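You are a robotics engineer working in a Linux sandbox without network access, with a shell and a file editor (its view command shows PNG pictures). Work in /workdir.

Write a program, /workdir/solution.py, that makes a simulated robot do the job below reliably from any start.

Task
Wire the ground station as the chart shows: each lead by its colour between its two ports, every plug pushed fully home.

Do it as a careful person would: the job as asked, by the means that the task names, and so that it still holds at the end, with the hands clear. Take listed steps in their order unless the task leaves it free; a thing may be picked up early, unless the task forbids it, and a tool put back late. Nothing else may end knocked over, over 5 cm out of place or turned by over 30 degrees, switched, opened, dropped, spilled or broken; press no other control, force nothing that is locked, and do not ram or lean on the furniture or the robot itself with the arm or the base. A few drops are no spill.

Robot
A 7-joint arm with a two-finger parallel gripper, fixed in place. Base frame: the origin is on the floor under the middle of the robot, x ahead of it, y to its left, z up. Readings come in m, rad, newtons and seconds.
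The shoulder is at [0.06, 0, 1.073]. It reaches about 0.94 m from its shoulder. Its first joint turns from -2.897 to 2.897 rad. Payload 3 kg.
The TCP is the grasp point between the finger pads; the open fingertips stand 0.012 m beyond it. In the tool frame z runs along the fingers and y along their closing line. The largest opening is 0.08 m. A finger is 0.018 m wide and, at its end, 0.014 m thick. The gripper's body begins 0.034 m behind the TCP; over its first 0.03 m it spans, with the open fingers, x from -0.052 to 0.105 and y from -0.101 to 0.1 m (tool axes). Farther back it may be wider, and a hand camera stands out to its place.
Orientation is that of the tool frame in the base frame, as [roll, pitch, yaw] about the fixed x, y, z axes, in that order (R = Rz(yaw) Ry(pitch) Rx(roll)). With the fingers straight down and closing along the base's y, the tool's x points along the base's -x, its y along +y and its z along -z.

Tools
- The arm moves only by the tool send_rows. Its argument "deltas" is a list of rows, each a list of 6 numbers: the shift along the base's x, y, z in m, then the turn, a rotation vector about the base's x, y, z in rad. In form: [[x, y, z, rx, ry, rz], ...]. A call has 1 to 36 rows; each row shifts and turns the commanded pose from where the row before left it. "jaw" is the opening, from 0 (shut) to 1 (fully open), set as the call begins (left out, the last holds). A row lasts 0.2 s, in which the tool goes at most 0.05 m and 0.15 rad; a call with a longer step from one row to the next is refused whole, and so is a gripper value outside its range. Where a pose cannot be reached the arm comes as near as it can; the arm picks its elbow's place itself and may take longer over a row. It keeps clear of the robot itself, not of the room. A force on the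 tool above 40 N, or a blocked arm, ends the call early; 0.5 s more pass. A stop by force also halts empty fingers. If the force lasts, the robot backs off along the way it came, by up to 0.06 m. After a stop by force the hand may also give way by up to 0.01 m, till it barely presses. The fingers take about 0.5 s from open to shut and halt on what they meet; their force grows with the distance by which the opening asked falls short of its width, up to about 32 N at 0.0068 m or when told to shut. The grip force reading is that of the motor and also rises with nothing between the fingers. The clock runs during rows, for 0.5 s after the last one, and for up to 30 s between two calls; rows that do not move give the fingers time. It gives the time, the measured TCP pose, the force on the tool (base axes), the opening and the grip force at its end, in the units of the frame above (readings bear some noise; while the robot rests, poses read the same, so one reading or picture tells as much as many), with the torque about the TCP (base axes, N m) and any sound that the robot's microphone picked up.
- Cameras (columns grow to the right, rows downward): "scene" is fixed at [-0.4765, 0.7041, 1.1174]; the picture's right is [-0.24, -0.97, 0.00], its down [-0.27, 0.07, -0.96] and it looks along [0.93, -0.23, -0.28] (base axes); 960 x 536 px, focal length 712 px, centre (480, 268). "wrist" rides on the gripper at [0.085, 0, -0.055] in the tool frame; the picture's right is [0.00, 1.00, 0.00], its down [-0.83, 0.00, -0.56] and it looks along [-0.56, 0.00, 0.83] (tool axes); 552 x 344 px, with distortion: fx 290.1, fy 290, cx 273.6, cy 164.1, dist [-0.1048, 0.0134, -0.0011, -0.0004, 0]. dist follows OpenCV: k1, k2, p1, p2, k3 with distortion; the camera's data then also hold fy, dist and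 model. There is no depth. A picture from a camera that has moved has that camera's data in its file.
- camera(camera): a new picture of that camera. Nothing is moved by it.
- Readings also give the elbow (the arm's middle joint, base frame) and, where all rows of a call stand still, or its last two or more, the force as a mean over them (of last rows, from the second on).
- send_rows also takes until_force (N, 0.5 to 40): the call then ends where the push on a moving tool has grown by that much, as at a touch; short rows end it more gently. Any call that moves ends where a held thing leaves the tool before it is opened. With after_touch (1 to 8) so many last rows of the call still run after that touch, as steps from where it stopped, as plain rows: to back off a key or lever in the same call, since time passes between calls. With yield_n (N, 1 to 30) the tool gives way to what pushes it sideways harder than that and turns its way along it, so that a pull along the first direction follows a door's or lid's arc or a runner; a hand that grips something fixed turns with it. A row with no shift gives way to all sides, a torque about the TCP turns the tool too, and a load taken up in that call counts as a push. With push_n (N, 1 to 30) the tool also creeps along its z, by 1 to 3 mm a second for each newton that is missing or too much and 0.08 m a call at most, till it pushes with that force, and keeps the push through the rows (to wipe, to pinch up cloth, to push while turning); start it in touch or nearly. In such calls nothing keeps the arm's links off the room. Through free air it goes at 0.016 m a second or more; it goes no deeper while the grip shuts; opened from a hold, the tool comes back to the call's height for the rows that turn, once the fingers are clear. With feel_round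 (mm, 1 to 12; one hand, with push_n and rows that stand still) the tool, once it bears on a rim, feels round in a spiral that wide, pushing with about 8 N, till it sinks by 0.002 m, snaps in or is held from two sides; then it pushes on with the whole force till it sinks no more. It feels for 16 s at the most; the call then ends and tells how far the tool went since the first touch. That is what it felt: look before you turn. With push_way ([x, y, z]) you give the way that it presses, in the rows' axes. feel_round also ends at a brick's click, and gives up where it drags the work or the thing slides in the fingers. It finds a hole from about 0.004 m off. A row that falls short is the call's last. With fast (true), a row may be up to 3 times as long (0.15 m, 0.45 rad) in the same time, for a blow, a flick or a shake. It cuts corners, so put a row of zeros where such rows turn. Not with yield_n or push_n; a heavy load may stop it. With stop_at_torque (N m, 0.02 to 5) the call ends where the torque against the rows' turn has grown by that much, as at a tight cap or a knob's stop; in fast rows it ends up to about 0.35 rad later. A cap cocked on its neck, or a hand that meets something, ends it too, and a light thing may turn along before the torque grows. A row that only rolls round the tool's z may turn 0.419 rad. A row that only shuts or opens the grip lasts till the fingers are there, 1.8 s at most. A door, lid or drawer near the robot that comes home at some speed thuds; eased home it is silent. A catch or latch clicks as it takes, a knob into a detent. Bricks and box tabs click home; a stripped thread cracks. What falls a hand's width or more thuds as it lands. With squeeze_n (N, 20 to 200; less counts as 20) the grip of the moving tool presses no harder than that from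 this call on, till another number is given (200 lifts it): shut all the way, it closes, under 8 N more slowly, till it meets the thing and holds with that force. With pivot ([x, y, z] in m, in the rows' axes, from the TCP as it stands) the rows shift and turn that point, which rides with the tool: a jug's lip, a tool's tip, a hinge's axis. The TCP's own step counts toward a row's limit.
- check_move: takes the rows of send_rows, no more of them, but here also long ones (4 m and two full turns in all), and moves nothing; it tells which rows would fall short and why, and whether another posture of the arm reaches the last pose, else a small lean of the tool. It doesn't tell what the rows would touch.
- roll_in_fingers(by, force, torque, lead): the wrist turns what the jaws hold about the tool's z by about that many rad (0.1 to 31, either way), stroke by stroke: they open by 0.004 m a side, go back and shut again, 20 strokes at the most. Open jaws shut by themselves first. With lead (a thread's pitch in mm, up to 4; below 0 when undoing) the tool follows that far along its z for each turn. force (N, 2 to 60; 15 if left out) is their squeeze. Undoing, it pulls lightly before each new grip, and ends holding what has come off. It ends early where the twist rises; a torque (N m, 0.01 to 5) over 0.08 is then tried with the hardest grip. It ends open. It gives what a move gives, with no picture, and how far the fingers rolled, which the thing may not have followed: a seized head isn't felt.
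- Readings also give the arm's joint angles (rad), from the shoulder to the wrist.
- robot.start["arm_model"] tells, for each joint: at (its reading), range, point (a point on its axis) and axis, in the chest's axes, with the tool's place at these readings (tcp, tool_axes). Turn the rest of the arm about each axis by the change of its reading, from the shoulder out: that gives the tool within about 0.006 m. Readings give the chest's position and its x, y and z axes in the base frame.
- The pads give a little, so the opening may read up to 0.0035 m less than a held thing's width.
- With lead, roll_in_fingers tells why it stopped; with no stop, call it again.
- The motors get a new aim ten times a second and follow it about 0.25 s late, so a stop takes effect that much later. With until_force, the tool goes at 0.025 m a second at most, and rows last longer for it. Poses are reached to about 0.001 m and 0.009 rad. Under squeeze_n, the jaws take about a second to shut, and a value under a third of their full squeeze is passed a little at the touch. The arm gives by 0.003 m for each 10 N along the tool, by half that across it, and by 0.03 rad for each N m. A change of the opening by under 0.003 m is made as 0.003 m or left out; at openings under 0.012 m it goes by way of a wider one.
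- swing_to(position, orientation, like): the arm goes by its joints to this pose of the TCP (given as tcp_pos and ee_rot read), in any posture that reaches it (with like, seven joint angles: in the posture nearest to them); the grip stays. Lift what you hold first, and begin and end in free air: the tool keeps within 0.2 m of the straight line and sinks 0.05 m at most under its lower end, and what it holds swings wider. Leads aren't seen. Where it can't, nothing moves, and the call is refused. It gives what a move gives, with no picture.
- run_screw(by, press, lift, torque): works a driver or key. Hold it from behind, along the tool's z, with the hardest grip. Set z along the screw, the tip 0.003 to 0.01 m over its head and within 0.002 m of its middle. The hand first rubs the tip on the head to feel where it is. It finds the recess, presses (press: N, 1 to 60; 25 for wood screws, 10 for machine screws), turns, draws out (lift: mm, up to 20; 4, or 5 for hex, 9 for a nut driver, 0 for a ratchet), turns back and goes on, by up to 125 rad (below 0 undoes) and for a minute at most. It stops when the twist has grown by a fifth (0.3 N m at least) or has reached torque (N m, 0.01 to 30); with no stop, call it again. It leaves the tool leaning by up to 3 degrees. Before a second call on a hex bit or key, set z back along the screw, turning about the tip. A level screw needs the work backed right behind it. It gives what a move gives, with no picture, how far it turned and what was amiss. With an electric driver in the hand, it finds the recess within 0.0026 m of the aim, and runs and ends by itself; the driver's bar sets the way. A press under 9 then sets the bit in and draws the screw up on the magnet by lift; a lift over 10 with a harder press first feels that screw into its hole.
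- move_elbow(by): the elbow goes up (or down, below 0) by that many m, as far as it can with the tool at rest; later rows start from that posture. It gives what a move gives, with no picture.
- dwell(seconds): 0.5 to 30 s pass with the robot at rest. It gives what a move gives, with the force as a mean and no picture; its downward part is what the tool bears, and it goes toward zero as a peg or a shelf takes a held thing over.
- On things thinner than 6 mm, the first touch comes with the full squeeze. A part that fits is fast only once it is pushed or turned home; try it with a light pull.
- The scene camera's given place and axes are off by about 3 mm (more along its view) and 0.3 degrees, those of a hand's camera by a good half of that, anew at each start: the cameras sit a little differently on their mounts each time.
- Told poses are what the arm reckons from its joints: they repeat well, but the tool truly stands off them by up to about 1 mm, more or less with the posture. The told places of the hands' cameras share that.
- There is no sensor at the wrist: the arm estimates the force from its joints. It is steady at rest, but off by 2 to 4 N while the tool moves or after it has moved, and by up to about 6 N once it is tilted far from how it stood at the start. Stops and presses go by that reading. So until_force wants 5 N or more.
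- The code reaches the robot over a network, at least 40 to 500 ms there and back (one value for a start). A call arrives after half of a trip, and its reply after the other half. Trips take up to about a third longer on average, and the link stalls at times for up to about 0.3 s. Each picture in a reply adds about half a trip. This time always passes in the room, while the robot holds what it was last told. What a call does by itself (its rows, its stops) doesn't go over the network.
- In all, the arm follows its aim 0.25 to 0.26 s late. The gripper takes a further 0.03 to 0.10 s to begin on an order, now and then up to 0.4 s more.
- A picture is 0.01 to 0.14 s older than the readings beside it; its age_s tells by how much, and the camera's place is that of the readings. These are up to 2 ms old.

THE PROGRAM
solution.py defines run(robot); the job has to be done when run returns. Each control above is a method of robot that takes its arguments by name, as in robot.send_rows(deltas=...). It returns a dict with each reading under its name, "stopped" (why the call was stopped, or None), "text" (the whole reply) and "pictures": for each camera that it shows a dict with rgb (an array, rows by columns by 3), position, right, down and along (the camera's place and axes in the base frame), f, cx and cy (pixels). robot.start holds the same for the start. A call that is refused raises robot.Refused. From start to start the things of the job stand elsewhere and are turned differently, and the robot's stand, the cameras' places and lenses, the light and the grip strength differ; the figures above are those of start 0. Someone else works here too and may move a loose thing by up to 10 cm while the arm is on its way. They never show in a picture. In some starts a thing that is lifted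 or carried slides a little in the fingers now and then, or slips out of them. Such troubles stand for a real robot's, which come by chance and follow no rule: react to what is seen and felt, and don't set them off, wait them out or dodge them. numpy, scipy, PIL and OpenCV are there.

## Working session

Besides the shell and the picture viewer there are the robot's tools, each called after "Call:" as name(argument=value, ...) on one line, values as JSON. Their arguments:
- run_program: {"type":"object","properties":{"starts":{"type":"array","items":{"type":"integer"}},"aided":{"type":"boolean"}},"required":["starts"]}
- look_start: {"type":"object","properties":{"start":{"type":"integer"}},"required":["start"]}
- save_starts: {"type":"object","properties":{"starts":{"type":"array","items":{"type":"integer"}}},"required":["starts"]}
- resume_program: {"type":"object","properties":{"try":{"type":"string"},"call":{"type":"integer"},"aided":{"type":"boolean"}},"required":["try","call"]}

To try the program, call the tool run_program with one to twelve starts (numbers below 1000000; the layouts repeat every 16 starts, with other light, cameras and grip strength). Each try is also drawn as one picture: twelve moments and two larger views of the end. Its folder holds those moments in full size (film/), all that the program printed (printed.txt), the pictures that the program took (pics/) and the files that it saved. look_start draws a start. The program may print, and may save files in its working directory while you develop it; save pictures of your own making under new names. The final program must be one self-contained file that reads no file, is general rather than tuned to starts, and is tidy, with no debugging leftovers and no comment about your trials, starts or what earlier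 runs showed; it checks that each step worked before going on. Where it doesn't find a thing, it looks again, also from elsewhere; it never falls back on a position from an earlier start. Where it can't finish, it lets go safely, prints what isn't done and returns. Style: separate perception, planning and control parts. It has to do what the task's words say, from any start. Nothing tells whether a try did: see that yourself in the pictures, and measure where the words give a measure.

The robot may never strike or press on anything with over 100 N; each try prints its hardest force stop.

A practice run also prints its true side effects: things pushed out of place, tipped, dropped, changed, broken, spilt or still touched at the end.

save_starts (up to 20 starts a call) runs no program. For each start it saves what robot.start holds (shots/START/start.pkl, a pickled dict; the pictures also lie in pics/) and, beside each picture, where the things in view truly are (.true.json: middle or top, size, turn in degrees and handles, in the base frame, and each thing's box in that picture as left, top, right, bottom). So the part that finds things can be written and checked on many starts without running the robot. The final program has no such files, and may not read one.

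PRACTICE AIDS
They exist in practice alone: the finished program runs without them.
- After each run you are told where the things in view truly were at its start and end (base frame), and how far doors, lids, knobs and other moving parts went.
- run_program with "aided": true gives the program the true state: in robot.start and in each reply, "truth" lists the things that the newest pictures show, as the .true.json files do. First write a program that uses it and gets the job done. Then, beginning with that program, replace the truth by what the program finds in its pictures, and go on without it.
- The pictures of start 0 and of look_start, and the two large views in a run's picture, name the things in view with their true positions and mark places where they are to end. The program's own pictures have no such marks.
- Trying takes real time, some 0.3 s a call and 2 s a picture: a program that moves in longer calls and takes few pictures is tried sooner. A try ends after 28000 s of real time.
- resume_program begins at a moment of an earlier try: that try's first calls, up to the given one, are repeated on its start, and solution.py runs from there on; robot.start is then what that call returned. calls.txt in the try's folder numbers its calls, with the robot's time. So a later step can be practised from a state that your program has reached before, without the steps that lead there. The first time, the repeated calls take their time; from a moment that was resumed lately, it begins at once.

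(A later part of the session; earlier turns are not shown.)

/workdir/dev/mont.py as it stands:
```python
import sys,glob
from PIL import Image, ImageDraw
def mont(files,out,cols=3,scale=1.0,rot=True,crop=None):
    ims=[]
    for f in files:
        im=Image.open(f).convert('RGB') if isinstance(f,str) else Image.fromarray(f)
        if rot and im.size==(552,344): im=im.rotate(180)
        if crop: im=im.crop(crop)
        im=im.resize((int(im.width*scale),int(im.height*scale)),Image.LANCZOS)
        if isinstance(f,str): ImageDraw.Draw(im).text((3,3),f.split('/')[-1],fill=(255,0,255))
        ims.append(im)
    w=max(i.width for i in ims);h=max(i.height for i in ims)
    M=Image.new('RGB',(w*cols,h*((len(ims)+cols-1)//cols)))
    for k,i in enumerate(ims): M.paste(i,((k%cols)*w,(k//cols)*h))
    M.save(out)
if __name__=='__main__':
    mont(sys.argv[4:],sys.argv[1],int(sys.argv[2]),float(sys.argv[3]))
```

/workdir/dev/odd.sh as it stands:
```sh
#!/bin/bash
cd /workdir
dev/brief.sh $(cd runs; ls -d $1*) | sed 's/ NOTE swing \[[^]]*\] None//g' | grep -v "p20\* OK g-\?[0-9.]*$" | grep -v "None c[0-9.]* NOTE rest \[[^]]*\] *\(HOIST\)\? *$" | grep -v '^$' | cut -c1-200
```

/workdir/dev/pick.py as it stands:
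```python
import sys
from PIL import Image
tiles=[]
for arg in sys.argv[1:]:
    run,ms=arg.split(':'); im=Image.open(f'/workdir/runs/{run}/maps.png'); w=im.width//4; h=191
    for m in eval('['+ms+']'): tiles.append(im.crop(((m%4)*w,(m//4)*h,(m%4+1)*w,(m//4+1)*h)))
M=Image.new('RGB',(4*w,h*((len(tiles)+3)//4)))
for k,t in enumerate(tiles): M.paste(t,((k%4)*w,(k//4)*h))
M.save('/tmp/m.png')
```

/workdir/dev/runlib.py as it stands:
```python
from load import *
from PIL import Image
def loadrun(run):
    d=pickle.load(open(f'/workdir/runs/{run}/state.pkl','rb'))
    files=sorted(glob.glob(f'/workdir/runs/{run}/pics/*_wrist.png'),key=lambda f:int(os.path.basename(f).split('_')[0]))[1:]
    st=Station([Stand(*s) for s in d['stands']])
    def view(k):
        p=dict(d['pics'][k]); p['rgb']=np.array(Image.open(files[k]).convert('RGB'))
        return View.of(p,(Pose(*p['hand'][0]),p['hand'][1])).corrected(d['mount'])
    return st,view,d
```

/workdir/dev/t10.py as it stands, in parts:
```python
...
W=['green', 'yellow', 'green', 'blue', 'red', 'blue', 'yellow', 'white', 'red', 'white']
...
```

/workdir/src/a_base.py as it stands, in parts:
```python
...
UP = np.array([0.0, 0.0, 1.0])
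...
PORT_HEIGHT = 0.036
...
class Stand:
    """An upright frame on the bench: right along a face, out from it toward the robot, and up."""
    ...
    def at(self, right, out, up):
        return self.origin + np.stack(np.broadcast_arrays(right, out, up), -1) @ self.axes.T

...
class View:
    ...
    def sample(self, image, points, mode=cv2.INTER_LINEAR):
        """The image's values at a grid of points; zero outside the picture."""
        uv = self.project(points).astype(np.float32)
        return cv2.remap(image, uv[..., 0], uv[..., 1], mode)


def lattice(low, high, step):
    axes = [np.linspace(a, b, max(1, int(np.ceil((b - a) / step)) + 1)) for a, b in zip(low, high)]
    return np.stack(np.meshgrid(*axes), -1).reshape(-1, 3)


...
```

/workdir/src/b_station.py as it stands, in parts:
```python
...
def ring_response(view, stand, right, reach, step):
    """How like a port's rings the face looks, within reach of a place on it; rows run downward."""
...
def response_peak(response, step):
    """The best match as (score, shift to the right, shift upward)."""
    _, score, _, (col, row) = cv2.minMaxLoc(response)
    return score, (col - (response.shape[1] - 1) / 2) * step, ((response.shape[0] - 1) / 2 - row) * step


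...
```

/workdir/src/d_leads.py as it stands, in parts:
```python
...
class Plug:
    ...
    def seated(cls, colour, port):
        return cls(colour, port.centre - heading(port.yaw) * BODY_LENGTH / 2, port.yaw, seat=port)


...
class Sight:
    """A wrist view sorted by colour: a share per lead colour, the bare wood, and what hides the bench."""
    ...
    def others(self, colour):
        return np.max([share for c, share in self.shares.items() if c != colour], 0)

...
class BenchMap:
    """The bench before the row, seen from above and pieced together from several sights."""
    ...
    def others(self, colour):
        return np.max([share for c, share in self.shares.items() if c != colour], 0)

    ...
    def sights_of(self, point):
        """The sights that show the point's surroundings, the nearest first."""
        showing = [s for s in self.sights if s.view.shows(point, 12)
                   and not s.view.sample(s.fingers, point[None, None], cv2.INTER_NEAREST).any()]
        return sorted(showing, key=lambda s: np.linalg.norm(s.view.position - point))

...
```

Call:
run_program(starts=[182,198,193,199,202,207])

```text
start 182: the program ran to its end; ended at 825 s after 407 calls; force stops 0; side effects: none; picture: runs/025_start182/film.png
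truly, at the start (base frame, m): red lead middle [0.112, 0.673, 0.743]; red plug middle [0.214, 0.743, 0.746], turned -70.0 degrees; red plug middle [0.234, 0.687, 0.746], turned -70.0 degrees; white lead middle [0.275, 0.522, 0.743]; white plug middle [0.291, 0.64, 0.746], turned -28.0 degrees; white plug middle [0.352, 0.628, 0.746], turned -25.0 degrees; green lead middle [0.265, 0.485, 0.745]; green plug middle [0.375, 0.542, 0.747], turned -79.0 degrees; green plug middle [0.389, 0.481, 0.746], turned -72.0 degrees; yellow lead middle [0.321, 0.295, 0.742]; yellow plug middle [0.338, 0.421, 0.746], turned -22.0 degrees; yellow plug middle [0.393, 0.396, 0.747], turned -19.0 degrees; blue lead middle [0.422, 0.364, 0.757]; blue plug middle [0.523, 0.424, 0.746], turned -84.0 degrees; blue plug middle [0.543, 0.372, 0.746], turned 2.0 degrees
truly, at the end (base frame, m): red lead middle [0.424, 0.462, 0.76]; red plug middle [0.392, 0.627, 0.776], turned -45.0 degrees; red plug middle [0.587, 0.432, 0.776], turned -45.0 degrees; white lead middle [0.491, 0.368, 0.755]; white plug middle [0.518, 0.504, 0.776], turned -45.0 degrees; white plug middle [0.623, 0.4, 0.776], turned -45.0 degrees; green lead middle [0.204, 0.674, 0.756]; green plug middle [0.327, 0.692, 0.776], turned -45.0 degrees; green plug middle [0.231, 0.788, 0.776], turned -45.0 degrees; yellow lead middle [0.317, 0.586, 0.761]; yellow plug middle [0.486, 0.537, 0.776], turned 135.0 degrees; yellow plug middle [0.267, 0.756, 0.776], turned -45.0 degrees; blue lead middle [0.321, 0.534, 0.758]; blue plug middle [0.36, 0.66, 0.776], turned -45.0 degrees; blue plug middle [0.451, 0.567, 0.775], turned -45.0 degrees
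All five leads are wired as the chart shows.
seated 10 t 824.7 surveys 15

start 198: the program ran to its end; ended at 887 s after 427 calls; force stops 0; side effects: none; picture: runs/025_start198/film.png
truly, at the start (base frame, m): red lead middle [0.112, 0.673, 0.743]; red plug middle [0.214, 0.743, 0.746], turned -70.0 degrees; red plug middle [0.234, 0.687, 0.746], turned -70.0 degrees; white lead middle [0.275, 0.522, 0.743]; white plug middle [0.291, 0.64, 0.746], turned -28.0 degrees; white plug middle [0.352, 0.628, 0.746], turned -25.0 degrees; green lead middle [0.265, 0.485, 0.745]; green plug middle [0.375, 0.542, 0.747], turned -79.0 degrees; green plug middle [0.389, 0.481, 0.746], turned -72.0 degrees; yellow lead middle [0.321, 0.295, 0.742]; yellow plug middle [0.338, 0.421, 0.746], turned -22.0 degrees; yellow plug middle [0.393, 0.396, 0.747], turned -19.0 degrees; blue lead middle [0.422, 0.364, 0.757]; blue plug middle [0.523, 0.424, 0.746], turned -84.0 degrees; blue plug middle [0.543, 0.372, 0.746], turned 2.0 degrees
truly, at the end (base frame, m): red lead middle [0.424, 0.462, 0.762]; red plug middle [0.392, 0.627, 0.777], turned -45.0 degrees; red plug middle [0.587, 0.432, 0.776], turned -45.0 degrees; white lead middle [0.491, 0.368, 0.755]; white plug middle [0.518, 0.504, 0.776], turned -45.0 degrees; white plug middle [0.623, 0.4, 0.776], turned -45.0 degrees; green lead middle [0.203, 0.675, 0.757]; green plug middle [0.327, 0.692, 0.776], turned -45.0 degrees; green plug middle [0.231, 0.788, 0.776], turned -45.0 degrees; yellow lead middle [0.315, 0.587, 0.758]; yellow plug middle [0.267, 0.756, 0.776], turned -45.0 degrees; yellow plug middle [0.486, 0.537, 0.776], turned -45.0 degrees; blue lead middle [0.326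, 0.53, 0.759]; blue plug middle [0.36, 0.66, 0.776], turned -163.0 degrees; blue plug middle [0.452, 0.568, 0.776], turned -45.0 degrees
All five leads are wired as the chart shows.
seated 10 t 886.8 surveys 15

start 193: the program ran to its end; ended at 994 s after 522 calls; force stops 1, the hardest at 40 N; side effects: none; picture: runs/025_start193/film.png
truly, at the start (base frame, m): red lead middle [0.153, 0.617, 0.743]; red plug middle [0.259, 0.681, 0.746], turned -73.0 degrees; red plug middle [0.276, 0.623, 0.746], turned -73.0 degrees; white lead middle [0.25, 0.504, 0.743]; white plug middle [0.359, 0.568, 0.746], turned -73.0 degrees; white plug middle [0.376, 0.511, 0.746], turned -73.0 degrees; green lead middle [0.358, 0.406, 0.743]; green plug middle [0.435, 0.503, 0.746], turned -52.0 degrees; green plug middle [0.471, 0.455, 0.746], turned -52.0 degrees; yellow lead middle [0.438, 0.269, 0.744]; yellow plug middle [0.466, 0.39, 0.746], turned -31.0 degrees; yellow plug middle [0.519, 0.366, 0.746], turned -29.0 degrees; blue lead middle [0.47, 0.233, 0.744]; blue plug middle [0.584, 0.285, 0.746], turned -78.0 degrees; blue plug middle [0.589, 0.23, 0.746], turned -74.0 degrees
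truly, at the end (base frame, m): red lead middle [0.5, 0.399, 0.773]; red plug middle [0.658, 0.361, 0.776], turned -45.0 degrees; red plug middle [0.463, 0.556, 0.776], turned -45.0 degrees; white lead middle [0.562, 0.307, 0.768]; white plug middle [0.694, 0.329, 0.776], turned -45.0 degrees; white plug middle [0.589, 0.433, 0.776], turned 137.0 degrees; green lead middle [0.27, 0.586, 0.756]; green plug middle [0.302, 0.717, 0.775], turned -45.0 degrees; green plug middle [0.398, 0.621, 0.776], turned -45.0 degrees; yellow lead middle [0.426, 0.536, 0.783]; yellow plug middle [0.337, 0.685, 0.776], turned -44.0 degrees; yellow plug middle [0.556, 0.465, 0.776], turned -45.0 degrees; blue lead middle [0.396, 0.464, 0.757]; blue plug middle [0.43, 0.589, 0.777], turned -45.0 degrees; blue plug middle [0.522, 0.497, 0.775], turned -45.0 degrees
All five leads are wired as the chart shows.
seated 10 t 994.0 surveys 19

start 199: the program ran to its end; ended at 956 s after 463 calls; force stops 0; side effects: none; picture: runs/025_start199/film.png
truly, at the start (base frame, m): red lead middle [0.13, 0.524, 0.743]; red plug middle [0.224, 0.604, 0.746], turned -64.0 degrees; red plug middle [0.25, 0.55, 0.746], turned -64.0 degrees; white lead middle [0.259, 0.413, 0.743]; white plug middle [0.295, 0.533, 0.746], turned -31.0 degrees; white plug middle [0.346, 0.503, 0.746], turned -31.0 degrees; green lead middle [0.367, 0.372, 0.743]; green plug middle [0.437, 0.474, 0.746], turned -49.0 degrees; green plug middle [0.476, 0.429, 0.746], turned -49.0 degrees; yellow lead middle [0.462, 0.219, 0.744]; yellow plug middle [0.459, 0.343, 0.746], turned -12.0 degrees; yellow plug middle [0.517, 0.333, 0.746], turned -14.0 degrees; blue lead middle [0.514, 0.189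, 0.744]; blue plug middle [0.613, 0.277, 0.746], turned -57.0 degrees; blue plug middle [0.624, 0.213, 0.746], turned -57.0 degrees
truly, at the end (base frame, m): red lead middle [0.461, 0.361, 0.763]; red plug middle [0.623, 0.326, 0.776], turned -45.0 degrees; red plug middle [0.428, 0.521, 0.776], turned 140.0 degrees; white lead middle [0.527, 0.272, 0.768]; white plug middle [0.658, 0.293, 0.776], turned -45.0 degrees; white plug middle [0.554, 0.398, 0.776], turned 122.0 degrees; green lead middle [0.234, 0.552, 0.755]; green plug middle [0.266, 0.682, 0.775], turned -45.0 degrees; green plug middle [0.362, 0.586, 0.776], turned -45.0 degrees; yellow lead middle [0.352, 0.486, 0.767]; yellow plug middle [0.521, 0.431, 0.776], turned 135.0 degrees; yellow plug middle [0.302, 0.65, 0.776], turned -45.0 degrees; blue lead middle [0.363, 0.447, 0.76]; blue plug middle [0.487, 0.462, 0.776], turned -45.0 degrees; blue plug middle [0.395, 0.553, 0.776], turned -45.0 degrees
All five leads are wired as the chart shows.
seated 10 t 956.2 surveys 17

start 202: the program ran to its end; ended at 788 s after 415 calls; force stops 0; side effects: none; picture: runs/025_start202/film.png
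truly, at the start (base frame, m): red lead middle [0.125, 0.749, 0.743]; red plug middle [0.223, 0.825, 0.746], turned -67.0 degrees; red plug middle [0.247, 0.77, 0.746], turned -67.0 degrees; white lead middle [0.332, 0.513, 0.745]; white plug middle [0.343, 0.639, 0.746], turned -17.0 degrees; white plug middle [0.399, 0.617, 0.746], turned -18.0 degrees; green lead middle [0.358, 0.466, 0.743]; green plug middle [0.448, 0.55, 0.746], turned -58.0 degrees; green plug middle [0.477, 0.497, 0.746], turned -63.0 degrees; yellow lead middle [0.439, 0.364, 0.743]; yellow plug middle [0.53, 0.45, 0.746], turned -60.0 degrees; yellow plug middle [0.56, 0.398, 0.746], turned -60.0 degrees; blue lead middle [0.5, 0.273, 0.743]; blue plug middle [0.597, 0.349, 0.746], turned -66.0 degrees; blue plug middle [0.621, 0.294, 0.746], turned -66.0 degrees
truly, at the end (base frame, m): red lead middle [0.505, 0.46, 0.766]; red plug middle [0.658, 0.432, 0.776], turned -45.0 degrees; red plug middle [0.463, 0.627, 0.776], turned -45.0 degrees; white lead middle [0.562, 0.379, 0.767]; white plug middle [0.694, 0.399, 0.776], turned -45.0 degrees; white plug middle [0.589, 0.504, 0.776], turned -23.0 degrees; green lead middle [0.268, 0.659, 0.756]; green plug middle [0.302, 0.788, 0.776], turned -45.0 degrees; green plug middle [0.398, 0.692, 0.776], turned -45.0 degrees; yellow lead middle [0.385, 0.587, 0.76]; yellow plug middle [0.337, 0.756, 0.776], turned -45.0 degrees; yellow plug middle [0.556, 0.537, 0.776], turned -45.0 degrees; blue lead middle [0.397, 0.53, 0.757]; blue plug middle [0.43, 0.659, 0.776], turned -45.0 degrees; blue plug middle [0.522, 0.568, 0.776], turned -45.0 degrees
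All five leads are wired as the chart shows.
seated 10 t 788.2 surveys 15

start 207: the program ran to its end; ended at 845 s after 426 calls; force stops 0; side effects: none; picture: runs/025_start207/film.png
truly, at the start (base frame, m): red lead middle [-0.001, 0.594, 0.743]; red plug middle [0.107, 0.652, 0.746], turned -76.0 degrees; red plug middle [0.122, 0.594, 0.746], turned -76.0 degrees; white lead middle [0.188, 0.434, 0.743]; white plug middle [0.264, 0.534, 0.746], turned -51.0 degrees; white plug middle [0.302, 0.487, 0.746], turned -51.0 degrees; green lead middle [0.236, 0.3, 0.745]; green plug middle [0.286, 0.414, 0.747], turned -34.0 degrees; green plug middle [0.327, 0.381, 0.749], turned -36.0 degrees; yellow lead middle [0.288, 0.351, 0.743]; yellow plug middle [0.397, 0.414, 0.746], turned -74.0 degrees; yellow plug middle [0.413, 0.356, 0.746], turned -74.0 degrees; blue lead middle [0.402, 0.239, 0.743]; blue plug middle [0.479, 0.335, 0.746], turned -53.0 degrees; blue plug middle [0.515, 0.287, 0.746], turned -53.0 degrees
truly, at the end (base frame, m): red lead middle [0.389, 0.361, 0.768]; red plug middle [0.552, 0.326, 0.776], turned -45.0 degrees; red plug middle [0.357, 0.521, 0.776], turned -106.0 degrees; white lead middle [0.456, 0.26, 0.756]; white plug middle [0.483, 0.398, 0.776], turned -45.0 degrees; white plug middle [0.588, 0.293, 0.776], turned -45.0 degrees; green lead middle [0.161, 0.555, 0.755]; green plug middle [0.196, 0.682, 0.776], turned -45.0 degrees; green plug middle [0.292, 0.586, 0.776], turned -45.0 degrees; yellow lead middle [0.281, 0.479, 0.759]; yellow plug middle [0.231, 0.65, 0.776], turned -45.0 degrees; yellow plug middle [0.45, 0.431, 0.776], turned -45.0 degrees; blue lead middle [0.289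, 0.426, 0.756]; blue plug middle [0.324, 0.553, 0.776], turned -45.0 degrees; blue plug middle [0.416, 0.462, 0.776], turned -45.0 degrees
All five leads are wired as the chart shows.
seated 10 t 845.2 surveys 15
```

```bash
cd /workdir; dev/odd.sh 025; grep -n -B12 -A8 "above 40\|force on the tool.*40\|rose above\|over 40" runs/025_start193/log.txt | cut -c1-250 | head -50; grep -o "stopped[^q]*" runs/025_start193/log.txt | cut -c1-70 | sort | uniq -c
```

```text
# 025_start182
m6 8/8 yellow@393>1 c0.2 NOTE HOIST [279. 108.] p20 p24* NOTE rock -0.045 OK g-1.4
m7 7/7 yellow@244>6 c0.4 p20 p24* NOTE rock -0.06 OK g0.1
m14 0/0 0:-0.2/92 1:-0.6/91 2:-0.8/92 3:-0.5/92 4:-2.1/94 5:-0.1/93 6:-0.9/89 7:-1.2/94 8:-0.2/92 9:-1.0/94
# 025_start193
m9 5/5 blue@307>5 c0.2 p20* OK g-0.4 STOP( the force on the tool passed )
m12 2/3 NOTE emptied {5}
m17 0/0 0:0.6/93 1:-0.0/90 2:-0.1/92 3:-0.2/94 4:-2.0/94 5:3.3/88 6:-0.4/80 7:-0.9/93 8:-0.5/92 9:-0.8/92 p20 p24 NOTE rock 0.018 p30 NOTE rock 0.008 p30 NOTE rock -0.002 FAIL g2.1
m18 0/0 0:0.6/93 1:-0.1/91 2:-0.2/91 3:-0.1/94 4:-1.9/94 5:0.3/74 6:-0.4/86 7:-0.7/93 8:-0.9/92 9:-1.1/92
# 025_start198
m11 3/3 white@391>7 c0.3 p20 p24* NOTE rock 0.022 OK g-0.8
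m14 0/0 0:0.4/93 1:-0.2/91 2:-0.3/91 3:0.1/94 4:-2.0/94 5:-0.9/94 6:-0.9/89 7:-0.8/93 8:-0.4/92 9:-0.6/92
# 025_start199
m5 9/9
m9 7/7 yellow@360>6 c1.3 p20 feel p24 NOTE rock -0.06 p30* NOTE rock -0.06 OK g-4.3
m12 4/4 white@-121>9 c0.0 NOTE HOIST [390. 108.] p20 p24* NOTE rock -0.06 OK g-0.8
m16 0/0 0:-0.2/93 1:-0.8/92 2:-0.1/92 3:-0.0/94 4:-2.1/95 5:-1.1/93 6:-1.2/89 7:-1.3/94 8:-0.8/93 9:-1.7/93
# 025_start202
m14 0/0 0:-0.4/91 1:-1.0/91 2:-0.3/92 3:-0.4/92 4:-2.2/94 5:-0.9/94 6:-1.2/89 7:-1.0/94 8:-0.8/92 9:-0.9/94
# 025_start207
m12 2/2 red@-227>8 c0.0 NOTE HOIST [350. 108.] NOTE elbow [ 2.8 -0.6 -2.3] NOTE elbow [ 2.8 -0.7 -2.4] NOTE elbow [ 2.8 -0.8 -2.4] p20 feel* OK g0.6
m14 0/0 0:-0.4/93 1:-0.7/92 2:-0.0/92 3:0.1/92 4:-1.4/94 5:-1.1/92 6:-1.0/90 7:-1.4/94 8:-0.8/92 9:-1.4/93
390- send 8 {'push_n': 20} t 536.9 err [6.1 5.9 0.1] 0.007 F [-14.6 -13.    6.6] w 0.012 snap  q [ 0.5  0.8  0.3  1.8 -0.6  0.4  0.4] 
391-  at [-0.2 -0.4 -0. ] [-1.1 19.5  6.6] [-10.6  -8.3   5.1]
392-  at [-0.2 -0.4 -0. ] [-1.1 19.5  6.6] [-10.6  -8.3   5.1]
393-  at [-0.2 -0.4 -0. ] [-1.1 19.5  6.6] [-10.6  -8.3   5.1]
394-  at [-0.2 -0.4 -0. ] [-1.1 19.5  6.6] [-10.6  -8.3   5.1]
395-  at [-0.2 -0.4 -0. ] [-1.1 19.5  6.6] [-10.6  -8.3   5.1]
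396- send 1 {} t 537.7 err [ 2.2  2.  -1. ] 0.005 F [-8.8 -6.   2.3] w 0.012   q [ 0.5  0.8  0.3  1.8 -0.6  0.4  0.4] 
397-  at [-0.2 -0.4 -0. ] [-2.  10.5  2.3] 0
398- done True snap -0.0004
399-  at [-0.2 -0.4 -0. ] [-2.  10.5  2.3] 0
400- send 1 {'jaw': 0.29} t 539.5 err [-0.2 -0.1  0. ] 0.004 F [-2.1  2.9  1.5] w 0.0228   q [ 0.5  0.8  0.3  1.8 -0.6  0.4  0.4] 
401- send 3 {} t 540.6 err [ 1.2  0.7 -1.2] 0.005 F [-1.3  2.2 -3.2] w 0.0228   q [ 0.4  0.7  0.4  1.9 -0.5  0.5  0.4] 
402: send 2 {} t 541.8 err [ -2.2  -4.7 -23.4] 0.036 F [0.3 3.9 2.1] w 0.0228  stopped in row 2: the force on the tool passed its limit at 40 N (the readings are from after the stop); the commanded pose is now the measured one q [ 0.4  0.6  0.4  1.9 
403- send 6 {'jaw': 1} t 543.6 err [-0.3  0.7 -2.1] 0.003 F [0.9 1.5 0.5] w 0.0794   q [ 0.   0.3  0.5  2.  -0.2  1.2 -0.2] 
404-  pic 60
405- send 5 {'jaw': 1} t 545.2 err [-0.7 -0.8 -2.4] 0.008 F [ 1.1  2.5 -0.6] w 0.0794   q [ 0.2  0.2  0.6  2.1 -0.1  1.2  0.1] 
406-  pic 61
407- send 5 {'jaw': 1} t 547.1 err [-0.6  0.1 -2.5] 0.006 F [ 1.4  2.1 -2.5] w 0.0794   q [ 0.5  0.4  0.7  1.9 -0.1  1.2  0.5] 
408-  pic 62
409- send 5 {'jaw': 1} t 548.7 err [-0.7  0.1 -2.5] 0.008 F [ 0.6  2.7 -1. ] w 0.0794   q [ 0.9  0.7  0.7  1.4 -0.2  1.3  0.8] 
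410-  pic 63
      1 stopped in row 10: the force on the tool changed by as much as was ask
     14 stopped in row 1: the force on the tool changed by as much as was aske
      1 stopped in row 2: the force on the tool passed its limit at 40 N (the 
```

```bash
cd /workdir; python3 dev/pick.py "025_start193:3,4,5,6,7,8,9,10,11,12,13,14,15,16,17,18"; dev/brief.sh 025_start193 | cut -c1-120 | head -9
```

```text
# 025_start193

m0 10/10 red@-3>None c0.0 NOTE rest [-230.  162.]
m1 10/10 red@48>None c0.1 NOTE rest [-171.  152.]
m2 10/10 white@145>None c0.0 NOTE rest [-121.  162.]
m3 10/10 white@196>None c0.0 NOTE rest [-62. 142.]
m4 10/10 green@246>0 c0.0 p20* OK g1.6
m5 9/9 green@301>2 c0.9 p20* OK g-1.7
m6 8/8 yellow@348>1 c0.0 NOTE HOIST [348. 108.] p20* OK g-0.4
```

View /tmp/m.png

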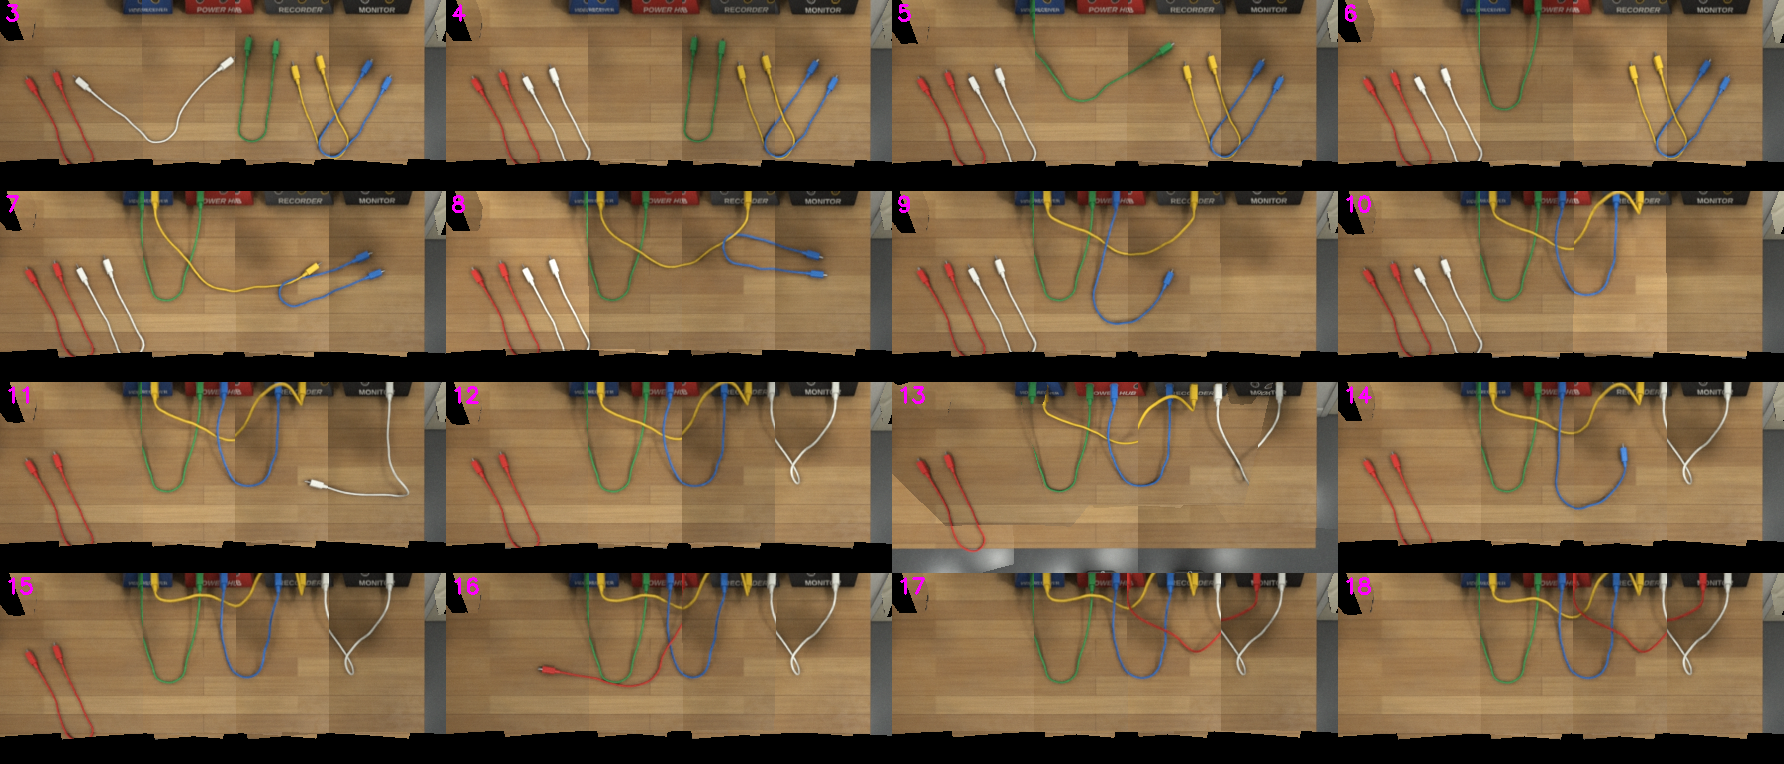

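```bash
cd /workdir; awk '/== map 8 /,/== map 10 /' runs/025_start193/log.txt | sed 's/stopped in row.*q \[/STOP q [/' | cut -c1-150 | grep -v "jaw': 1}\|  at \[-0.2" | sed -n '1,3p;28,62p'; ls runs/025_start193/film; ls runs/025_start193/pics | sed -n '1,4p'; ls runs/025_start193/pics | wc -l
```

```text
== map 8 6 r(-230,159 y31 m95) r(-173,146 y21 m93) b(507,111 y-104 m91) b(515,153 y-95 m87) w(-65,137 y21 m90) w(-121,155 y29 m86)
 choices [('blue', 506, 3, 0, 0.2)]
 send 19 {'jaw': 0.6} t 432.3 err [2.2 2.1 2.1] 0.003 F [ 1.4  1.7 -0.3] w 0.0475   q [ 0.4  0.5  0.1  2.  -0.4  0.6  1.8] 
  at [-0.1 11.1 -0.3] [-0.9 -3.   0.6] 0
 send 1 {'until_force': 7} t 497.1 err [-2.1 -1.9  0.6] 0.008 F [ 0.9  3.8 -0.3] w 0.012  STOP q [ 0.7  0.8  0.3  1.7 -0.5  0.5  0.5] 
  at [-0.3  4.7 -0.5] [-2.1 -3.3 -0.3] 0
 send 8 {'push_n': 20} t 499.3 err [4.3 4.7 0.1] 0.012 F [-13.5 -13.1   5.5] w 0.012 snap  q [ 0.7  0.8  0.3  1.7 -0.5  0.6  0.5] 
  at [-0.6 -1.7 -0.4] [-0.3 18.8  5.5] [-11.1 -10.1   4.5]
  at [-0.6 -1.7 -0.4] [-0.3 18.8  5.5] [-11.1 -10.1   4.5]
  at [-0.6 -1.7 -0.4] [-0.3 18.8  5.5] [-11.1 -10.1   4.5]
  at [-0.6 -1.7 -0.4] [-0.3 18.8  5.5] [-11.1 -10.1   4.5]
  at [-0.6 -1.7 -0.4] [-0.3 18.8  5.5] [-11.1 -10.1   4.5]
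 send 1 {} t 500.1 err [ 2.   1.9 -0.8] 0.004 F [-8.7 -6.5  1.3] w 0.012   q [ 0.7  0.8  0.3  1.7 -0.5  0.5  0.5] 
  at [-0.5 -1.6 -0.4] [-1.6 10.7  1.3] 0
 done True snap -0.0016
  at [-0.5 -1.6 -0.4] [-1.6 10.7  1.3] 0
 send 1 {'jaw': 0.29} t 501.4 err [0.1 0.  0. ] 0.002 F [ 0.4  3.4 -0.4] w 0.023   q [ 0.7  0.8  0.3  1.7 -0.5  0.5  0.5] 
 send 3 {} t 502.6 err [3.8 2.1 0.9] 0.003 F [-0.2  2.7  1.3] w 0.023   q [ 0.7  0.7  0.3  1.8 -0.4  0.6  0.5] 
 send 2 {} t 503.6 err [-1.   0.  -0.6] 0.002 F [1.2 4.7 1. ] w 0.023   q [ 0.7  0.6  0.4  1.8 -0.4  0.7  0.5] 
  pic 55
  pic 56
  pic 57
  pic 58
== map 9 5 r(-230,159 y31 m96) r(-173,146 y21 m91) b(307,163 y-26 m91) w(-64,137 y21 m92) w(-120,155 y29 m87)
 choices [('blue', 307, 5, 0, 0.2)]
 send 9 {'jaw': 0.6} t 516.2 err [ 0.1 -0.1 -0.2] 0.01 F [0.4 5.  1.1] w 0.0475   q [ 0.6  0.4  0.2  2.4 -0.6  0.3  1. ] 
  pic 59
 closer (306,163 y-26 m95) [-0.6  0.5 -0.2] 
 grasp 0.18 [-0.45  0.2   0.  ] 0.015
 send 3 {'jaw': 0.29} t 517.7 err [ 0.3 -0.6  0.2] 0.009 F [2.3 3.5 0.9] w 0.0226   q [ 0.7  0.5  0.1  2.3 -0.7  0.2  1.1] 
 send 1 {'until_force': 7} t 519.7 err [ 0.7 -0.4 -0.1] 0.009 F [ 2.5  3.5 -1. ] w 0.0226   q [ 0.8  0.6  0.   2.3 -0.7  0.1  1.2] 
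 send 1 {'jaw': 0.0} t 520.6 err [ 0.7 -0.5  0. ] 0.009 F [ 2.3  3.6 -0.8] w 0.012   q [ 0.8  0.6  0.   2.3 -0.7  0.1  1.2] 
 hold [-0.3  0.  -8.8] -12
 send 1 {'until_force': 7} t 521.7 err [ 0.5 -0.7  0.1] 0.011 F [ 2.5  3.3 -0.5] w 0.012   q [ 0.7  0.5  0.   2.3 -0.7  0.2  1.1] 
 send 2 {'until_force': 7} t 523.9 err [ 0.5 -0.2  0.2] 0.011 F [ 1.   4.4 -1.7] w 0.012   q [ 0.7  0.4  0.1  2.4 -0.6  0.2  1. ] 
 send 6 {'until_force': 7} t 526.5 err [-0.2 -0.6  0.2] 0.004 F [0.5 1.7 0.4] w 0.012   q [ 0.4  0.6  0.5  2.  -0.4  0.8  0.3] 
 send 3 {'until_force': 7} t 529.8 err [0.9 0.1 0.6] 0.006 F [-1.2  2.8  0. ] w 0.012   q [ 0.5  0.7  0.3  2.  -0.6  0.4  0.4] 
 send 1 {'until_force': 7} t 531.2 err [ 0.  -0.6 -0.4] 0.006 F [-0.9  4.4  0.7] w 0.012   q [ 0.5  0.8  0.3  1.9 -0.6  0.4  0.4] 
00_0s.png
01_41s.png
02_72s.png
03_116s.png
04_170s.png
05_216s.png
06_303s.png
07_389s.png
08_544s.png
09_769s.png
10_859s.png
11_994s.png
000_scene.json
000_scene.png
000_wrist.json
000_wrist.png
228
```

```bash
cd /workdir; ls runs/025_start193/pics/*wrist.png | sed -n '57,64p' | xargs -n1 basename | xargs; python3 dev/mont.py /tmp/m.png 3 1.0 $(ls runs/025_start193/pics/*wrist.png | sed -n '58p;59p;61p;62p;63p') runs/025_start193/film/08_544s.png
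```

```text
293_wrist.png 295_wrist.png 297_wrist.png 299_wrist.png 302_wrist.png 322_wrist.png 324_wrist.png 326_wrist.png
```

View /tmp/m.png

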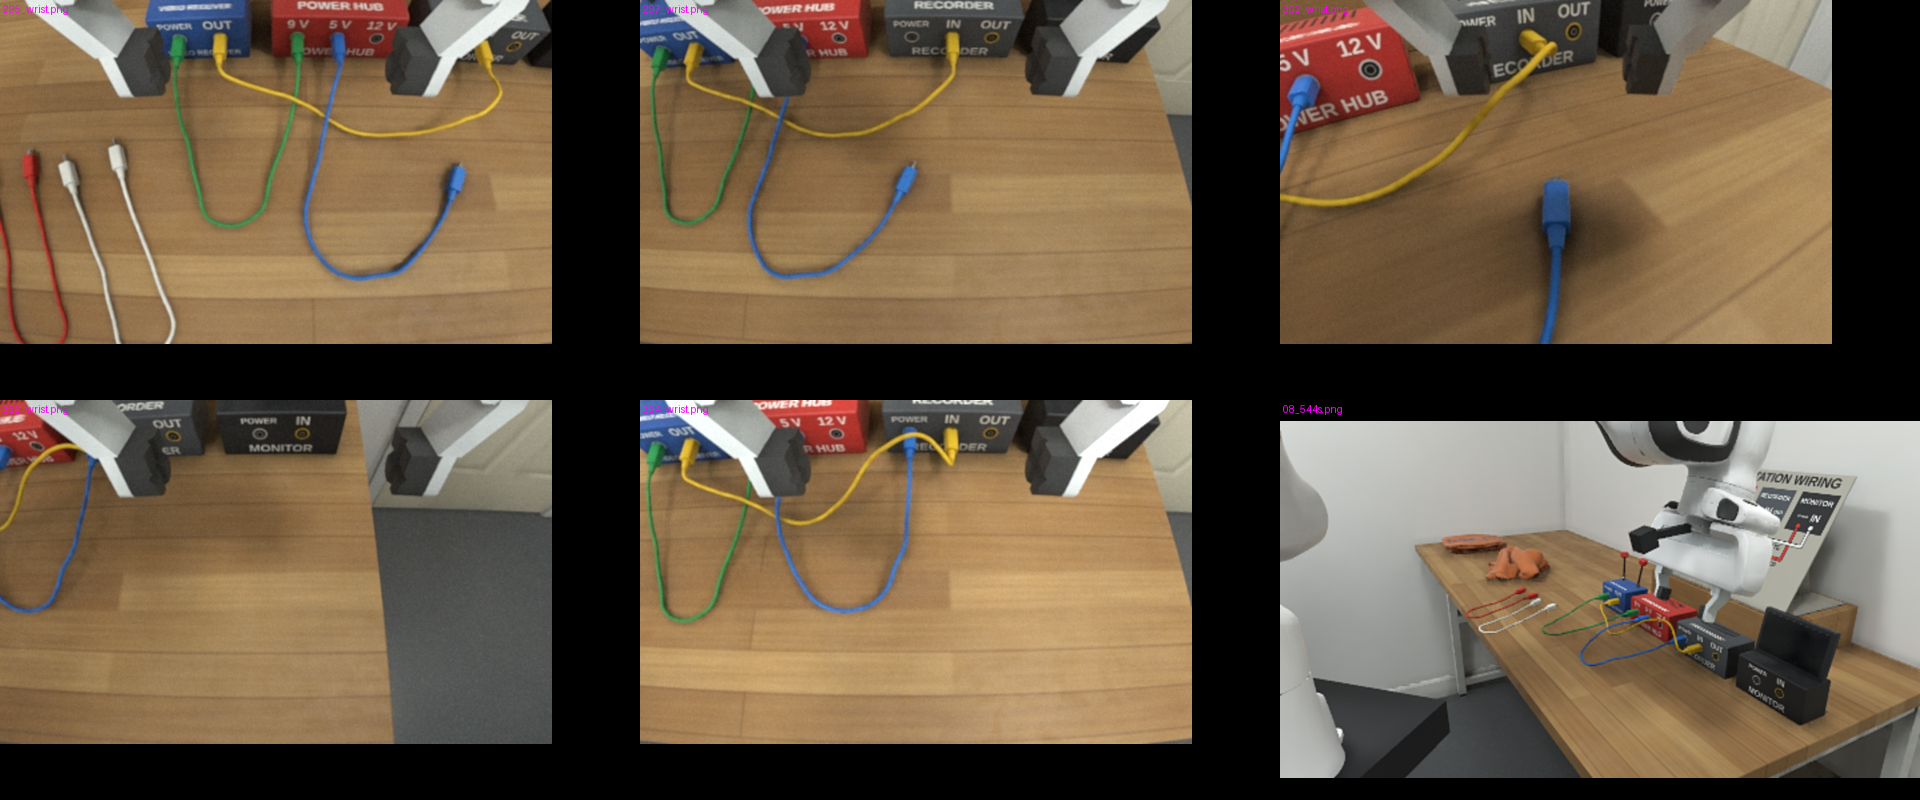

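```bash
cd /workdir; dev/brief.sh 025_start193 | cut -c1-150 | sed -n 12,19p;  awk '/== map 12 /,/== map 14 /' runs/025_start193/log.txt | sed 's/stopped in row.*q \[/STOP q [/' | cut -c1-140 | grep -v "jaw': 1}" | grep -v "^  pic" | head -22; awk '/== map 11 /,/== map 12 /' runs/025_start193/log.txt | grep pic | xargs; grep -n " 540.6 " runs/025_start193/calls.txt;  awk '/== map 12 2\/3|== map 12 /,/== map 13 /' runs/025_start193/log.txt >/dev/null; grep "elbow" -B1 runs/025_start207/log.txt | cut -c1-150; awk '/== map 12 /,/== map 13 /' runs/025_start207/log.txt | grep -o "t [0-9.]* err\|q \[.*\]\|high.*" | paste -sd' ' | sed 's/ t /\nt /g' | head -12
```

```text
m9 5/5 blue@307>5 c0.2 p20* OK g-0.4 STOP( the force on the tool passed )
m10 4/4 white@-120>9 c0.0 NOTE HOIST [390. 108.] p20* OK g0.1
m11 3/3 white@394>7 c0.5 p20* OK g-0.4
m12 2/3 NOTE emptied {5}
m13 2/3 NOTE way round blue@182>3 c0.0 NOTE HOIST [368. 108.] POP POP p20* OK g-0.4
m14 3/3 blue@327>5 c0.0 p20* OK g-1.0
m15 2/2 red@-172>4 c0.0 p20* OK g0.2
m16 1/1 red@-75>8 c0.5 p20* OK g-0.0
== map 12 3 r(-230,159 y31 m95) r(-173,146 y21 m95)
NOTE emptied {5}
== map 13 3 r(-173,146 y21 m94) r(-230,158 y31 m94)
NOTE way round
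 choices [('blue', 182, 3, 0, 0.0)]
 send 10 {'jaw': 0.6} t 703.5 err [-1.8 -0.2 -0.9] 0.011 F [-0.4  3.8  0.4] w 0.048   q [ 1.1  0.6 -0.1  1.8 -0.   0.5  0.2] 
 grasp 0.0 [0.  0.2 0. ] 0.0438
 send 3 {'jaw': 0.29} t 705.4 err [-1.8 -0.4 -1. ] 0.011 F [1.  1.8 1.2] w 0.0228   q [ 1.1  0.7 -0.1  1.8 -0.   0.4  0.2] 
 send 1 {} t 706.1 err [-1.8 -0.4 -0.4] 0.011 F [0.9 2.2 1.2] w 0.0228   q [ 1.1  0.7 -0.1  1.8 -0.   0.5  0.2] 
 send 1 {'until_force': 7} t 708.1 err [-1.8  0.  -1.4] 0.011 F [ 1.   4.  -0.3] w 0.0228   q [ 1.1  0.8 -0.1  1.8 -0.   0.4  0.2] 
 send 1 {'jaw': 0.0} t 709.0 err [-1.8  0.  -1.2] 0.011 F [ 0.8  3.3 -0.2] w 0.012   q [ 1.1  0.8 -0.1  1.8 -0.   0.4  0.2] 
 hold [ 0.  -0.  -7.7] -12
NOTE HOIST [368. 108.]
 send 3 {} t 710.2 err [-1.8 -0.  -0.9] 0.011 F [1.1 4.3 0.1] w 0.012 pop  q [ 1.1  0.7 -0.1  1.8 -0.   0.4  0.3] 
 send 1 {'until_force': 7} t 711.3 err [-1.7 -0.2 -1. ] 0.011 F [1.2 3.7 0.4] w 0.012   q [ 1.1  0.7 -0.1  1.8 -0.   0.4  0.3] 
 send 2 {'until_force': 7} t 714.9 err [-2.2 -0.4 -1.2] 0.011 F [-1.1  3.9 -1.9] w 0.012   q [ 1.1  0.5 -0.1  2.2 -0.   0.3  0.3] 
 send 11 {'until_force': 7} t 730.3 err [ -0.5  -0.7 -63.3] 0.038 F [ 2.6  4.6 -4.5] w 0.012  STOP q [ 1.2 -0.1 -0.1  2.1 -0.2  0.7  0.4] 
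 send 2 {'until_force': 7} t 731.8 err [ -0.7  -0.1 -51.5] 0.039 F [0.8 4.9 0.8] w 0.012 pop STOP q [ 1.2 -0.1 -0.1  2.1 -0.2  0.7  0.4] 
 send 2 {'until_force': 7} t 734.5 err [-0.2 -0.8 -0.9] 0.003 F [-1.3  5.3  0.9] w 0.012   q [ 1.2 -0.1 -0.1  2.  -0.2  0.8  0.4] 
  high [182. 110. 490.] 0.5
 send 5 {'until_force': 7} t 742.5 err [ 0.1 -0.6 -1.1] 0.003 F [-0.2  3.9  1. ] w 0.012   q [ 1.1 -0.2 -0.3  2.1 -0.1  0.8 -0. ] 
  high [368. 108. 490.] 0.5
pic 69 pic 70 pic 71 pic 72 pic 73
277:277 540.6 s send_rows
 send 6 {'until_force': 7} t 745.0 err [-0.2 -0.2  0.1] 0.013 F [-0.1 -0.3  0.4] w 0.0122   q [ 2.6 -0.8 -2.   2.2 -1.   1.   0.4] 
NOTE elbow [ 2.8 -0.6 -2.3]
 send 3 {'until_force': 7} t 749.5 err [-0.2 -0.   1. ] 0.009 F [-0.8 -0.4 -1.7] w 0.0122   q [ 2.8 -0.7 -2.3  2.2 -1.1  0.4  0.5] 
NOTE elbow [ 2.8 -0.7 -2.4]
 send 1 {'until_force': 7} t 752.0 err [-1.1 -0.2  0.3] 0.009 F [-0.5 -0.8  0.2] w 0.0122   q [ 2.8 -0.8 -2.4  2.1 -1.1  0.5  0.5] 
NOTE elbow [ 2.8 -0.8 -2.4]
t 672.7 err q [ 2.   0.9 -0.3  1.5  0.2  0.6  0.4]
t 675.0 err q [ 2.   0.9 -0.3  1.5  0.2  0.6  0.4]
t 675.9 err q [ 2.   0.9 -0.3  1.5  0.2  0.6  0.4]
t 677.9 err q [ 2.   1.  -0.3  1.4  0.3  0.6  0.4]
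t 678.9 err q [ 2.   1.  -0.3  1.4  0.3  0.6  0.4]
t 679.9 err q [ 2.   1.  -0.3  1.5  0.2  0.6  0.4]
t 682.3 err q [ 2.   0.9 -0.3  1.5  0.3  0.6  0.4]
t 699.9 err q [ 2.2  0.4 -0.6  1.2 -0.1  1.2  0.9] high [-173.  119.  490.] 0.5
t 721.4 err q [ 1.9 -0.8 -0.8  2.3 -0.8  1.1  0.6] high [350. 108. 490.] 0.5
t 725.6 err q [ 1.9 -0.8 -0.9  2.5 -0.9  0.9  0.7] high [350. 108. 400.] 0.5
t 734.9 err q [ 1.6 -0.9 -1.   2.8 -0.9  1.1  0.6] high [412. 248. 245.] 0.1
t 745.0 err q [ 2.6 -0.8 -2.   2.2 -1.   1.   0.4]
```

```bash
cd /workdir; python3 - <<'E'
from PIL import Image
import glob
f=sorted(glob.glob('runs/025_start193/pics/*wrist.png'))[1:]
M=Image.new('RGB',(1500,330))
for k,i in enumerate((66,71,72)):
    M.paste(Image.open(f[i]).crop((180,0,380,110) if i!=72 else (350,0,550,110)).resize((500,275),Image.BICUBIC),(500*k,0))
M.crop((0,0,1500,275)).save('/tmp/m.png')
E
cat dev/t10.py | head -30
```

```text
from runlib import *
import time,builtins,re
builtins.LOG=print
W=['green', 'yellow', 'green', 'blue', 'red', 'blue', 'yellow', 'white', 'red', 'white']
def states(run):
    st,view,d=loadrun(run); pics=[]; seated=set()
    for l in open(f'/workdir/runs/{run}/log.txt'):
        if l.startswith('  pic'): pics.append(int(l.split()[1]))
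        if l.startswith(' choices'): port=re.search(r"', -?\d+, (\w+),",l)[1]
        if l.startswith(' done True'): seated.add(int(port))
        if l.startswith('== map'): yield int(l.split()[2]),st,(lambda ks=pics[-3:]: BenchMap([Sight(view(k),st) for k in ks],st)),set(seated)
if __name__=='__main__':
  for arg in sys.argv[1:]:
    run,ms=arg.split(':'); ms=eval('['+ms+']')
    for m,st,mk,seated in states(run):
        if m in ms:
            t=time.time(); bench=mk(); P=Planner(st,W); P.seated=seated
            loose=[p for c in COLOURS for p in bench.find_plugs(c,len(P.free_ports(c)))]; t1=time.time()
            s=P.open_leads() and P.next_step(bench,loose); L=lambda p:(st.row.local(p)[:2]*1e3).round().astype(int).tolist()
            if not s: print(run,m,'none',[(p.colour,L(p.centre)) for p in loose]); continue
            goal=plan_rest(P.room,bench,s,s.plug.centre).position if s.port is None else st.ports[s.port].centre
            c,route=plan_route(bench,s,goal)
            print(run[-3:],m,s.plug.colour,L(s.plug.centre),'>',s.port,L(goal),'grasp',round(s.grasp.cost,1),'route',round(c,1),[(*L(v.position),round(v.position[2]-st.bench_z,2),round(v.tilt,2)) for v in route],'drag',s.mate_to is not None and s.mate and round(drag_cost(bench,s,goal),1),f'{t1-t:.1f}+{time.time()-t1:.1f}s',flush=True)
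    print([P.room.admits(row_pose(st.row,k.middle, 0.045, 0.13, 0.0, -0.35),0.08,0.008) for k in DEVICE_TYPES],[within_reach(row_pose(st.row,*v)) for v in SURVEY_VIEWS+SEARCH_VIEWS+CHART_VIEWS])
```

View /tmp/m.png

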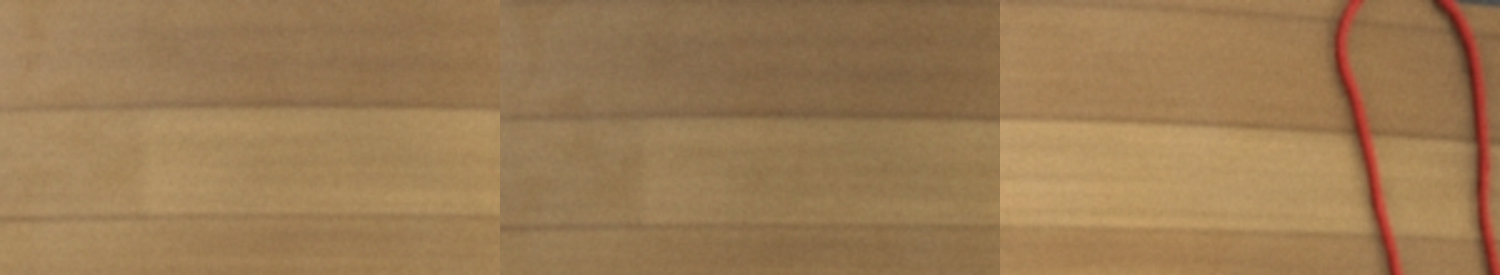

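```bash
cd /workdir/dev; cat runlib.py | head -20; cat > t11.py <<'E'
from t10 import *
import glob,pickle
from multiprocessing import Pool
def one(run):
    st,view,d=loadrun(run); pics=[]; seated=set(); out=[]; last=0
    for l in open(f'/workdir/runs/{run}/log.txt'):
        if l.startswith('  pic'): pics.append(int(l.split()[1]))
        if l.startswith(' choices'): port=re.search(r"', -?\d+, (\w+),",l)[1]
        if l.startswith(' done True') and port!='None': seated.add(int(port))
        if l.startswith('== map'):
            b=BenchMap.__new__(BenchMap); b.sights=[Sight(view(k),st) for k in pics[-4:]]
            for n,p in enumerate(st.ports):
                c=W[n]; S=Stand(p.centre,p.yaw)
                mouth=S.at(*lattice((-0.004,0,-0.004),(0.004,0,0.004),0.001).T); grip=S.at(*lattice((-0.004,0.008,0),(0.004,0.026,0),0.002).T)
                for s in b.sights_of(p.centre)[:1]:
                    f=lambda im,P:float(s.view.sample(im,P[None]).mean())
                    out.append((run,int(l.split()[2]),n,n in seated,f(np.maximum(s.shares[c],s.others(c)),mouth),f(s.shares[c],grip),response_peak(ring_response(s.view,Stand(p.centre-PORT_HEIGHT*UP,p.yaw),0,0.002,0.0005),0.0005)[0]))
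    return out
runs=[r.split('/')[-1] for r in sorted(glob.glob('/workdir/runs/025*')+glob.glob('/workdir/runs/023*'))]
R=sum(Pool(4).map(one,runs),[])
for s in (True,False):
    A=np.array([r[4:] for r in R if r[3]==s]); print(s,len(A)); print(np.percentile(A,[0,1,5,50,95,99,100],axis=0).round(2).T)
print([(r[0][-3:],r[1],r[2],*np.round(r[4:],2).tolist()) for r in R if r[3] and r[4]<0.7])
E
timeout 550 python3 t11.py
```

```text
from load import *
from PIL import Image
def loadrun(run):
    d=pickle.load(open(f'/workdir/runs/{run}/state.pkl','rb'))
    files=sorted(glob.glob(f'/workdir/runs/{run}/pics/*_wrist.png'),key=lambda f:int(os.path.basename(f).split('_')[0]))[1:]
    st=Station([Stand(*s) for s in d['stands']])
    def view(k):
        p=dict(d['pics'][k]); p['rgb']=np.array(Image.open(files[k]).convert('RGB'))
        return View.of(p,(Pose(*p['hand'][0]),p['hand'][1])).corrected(d['mount'])
    return st,view,d
True 844
[[0.36 0.95 0.98 1.   1.   1.   1.  ]
 [0.   1.   1.   1.   1.   1.   1.  ]
 [0.07 0.12 0.14 0.2  0.42 0.62 0.68]]
False 1347
[[0.   0.   0.   0.   0.17 0.22 0.26]
 [0.   0.   0.   0.   0.58 0.61 0.64]
 [0.53 0.55 0.59 0.77 0.9  0.91 0.93]]
[('193', 10, 5, 0.57, 0.93, 0.1), ('193', 11, 5, 0.61, 0.86, 0.1), ('193', 12, 5, 0.36, 1.0, 0.13), ('193', 14, 5, 0.39, 0.0, 0.21)]
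```

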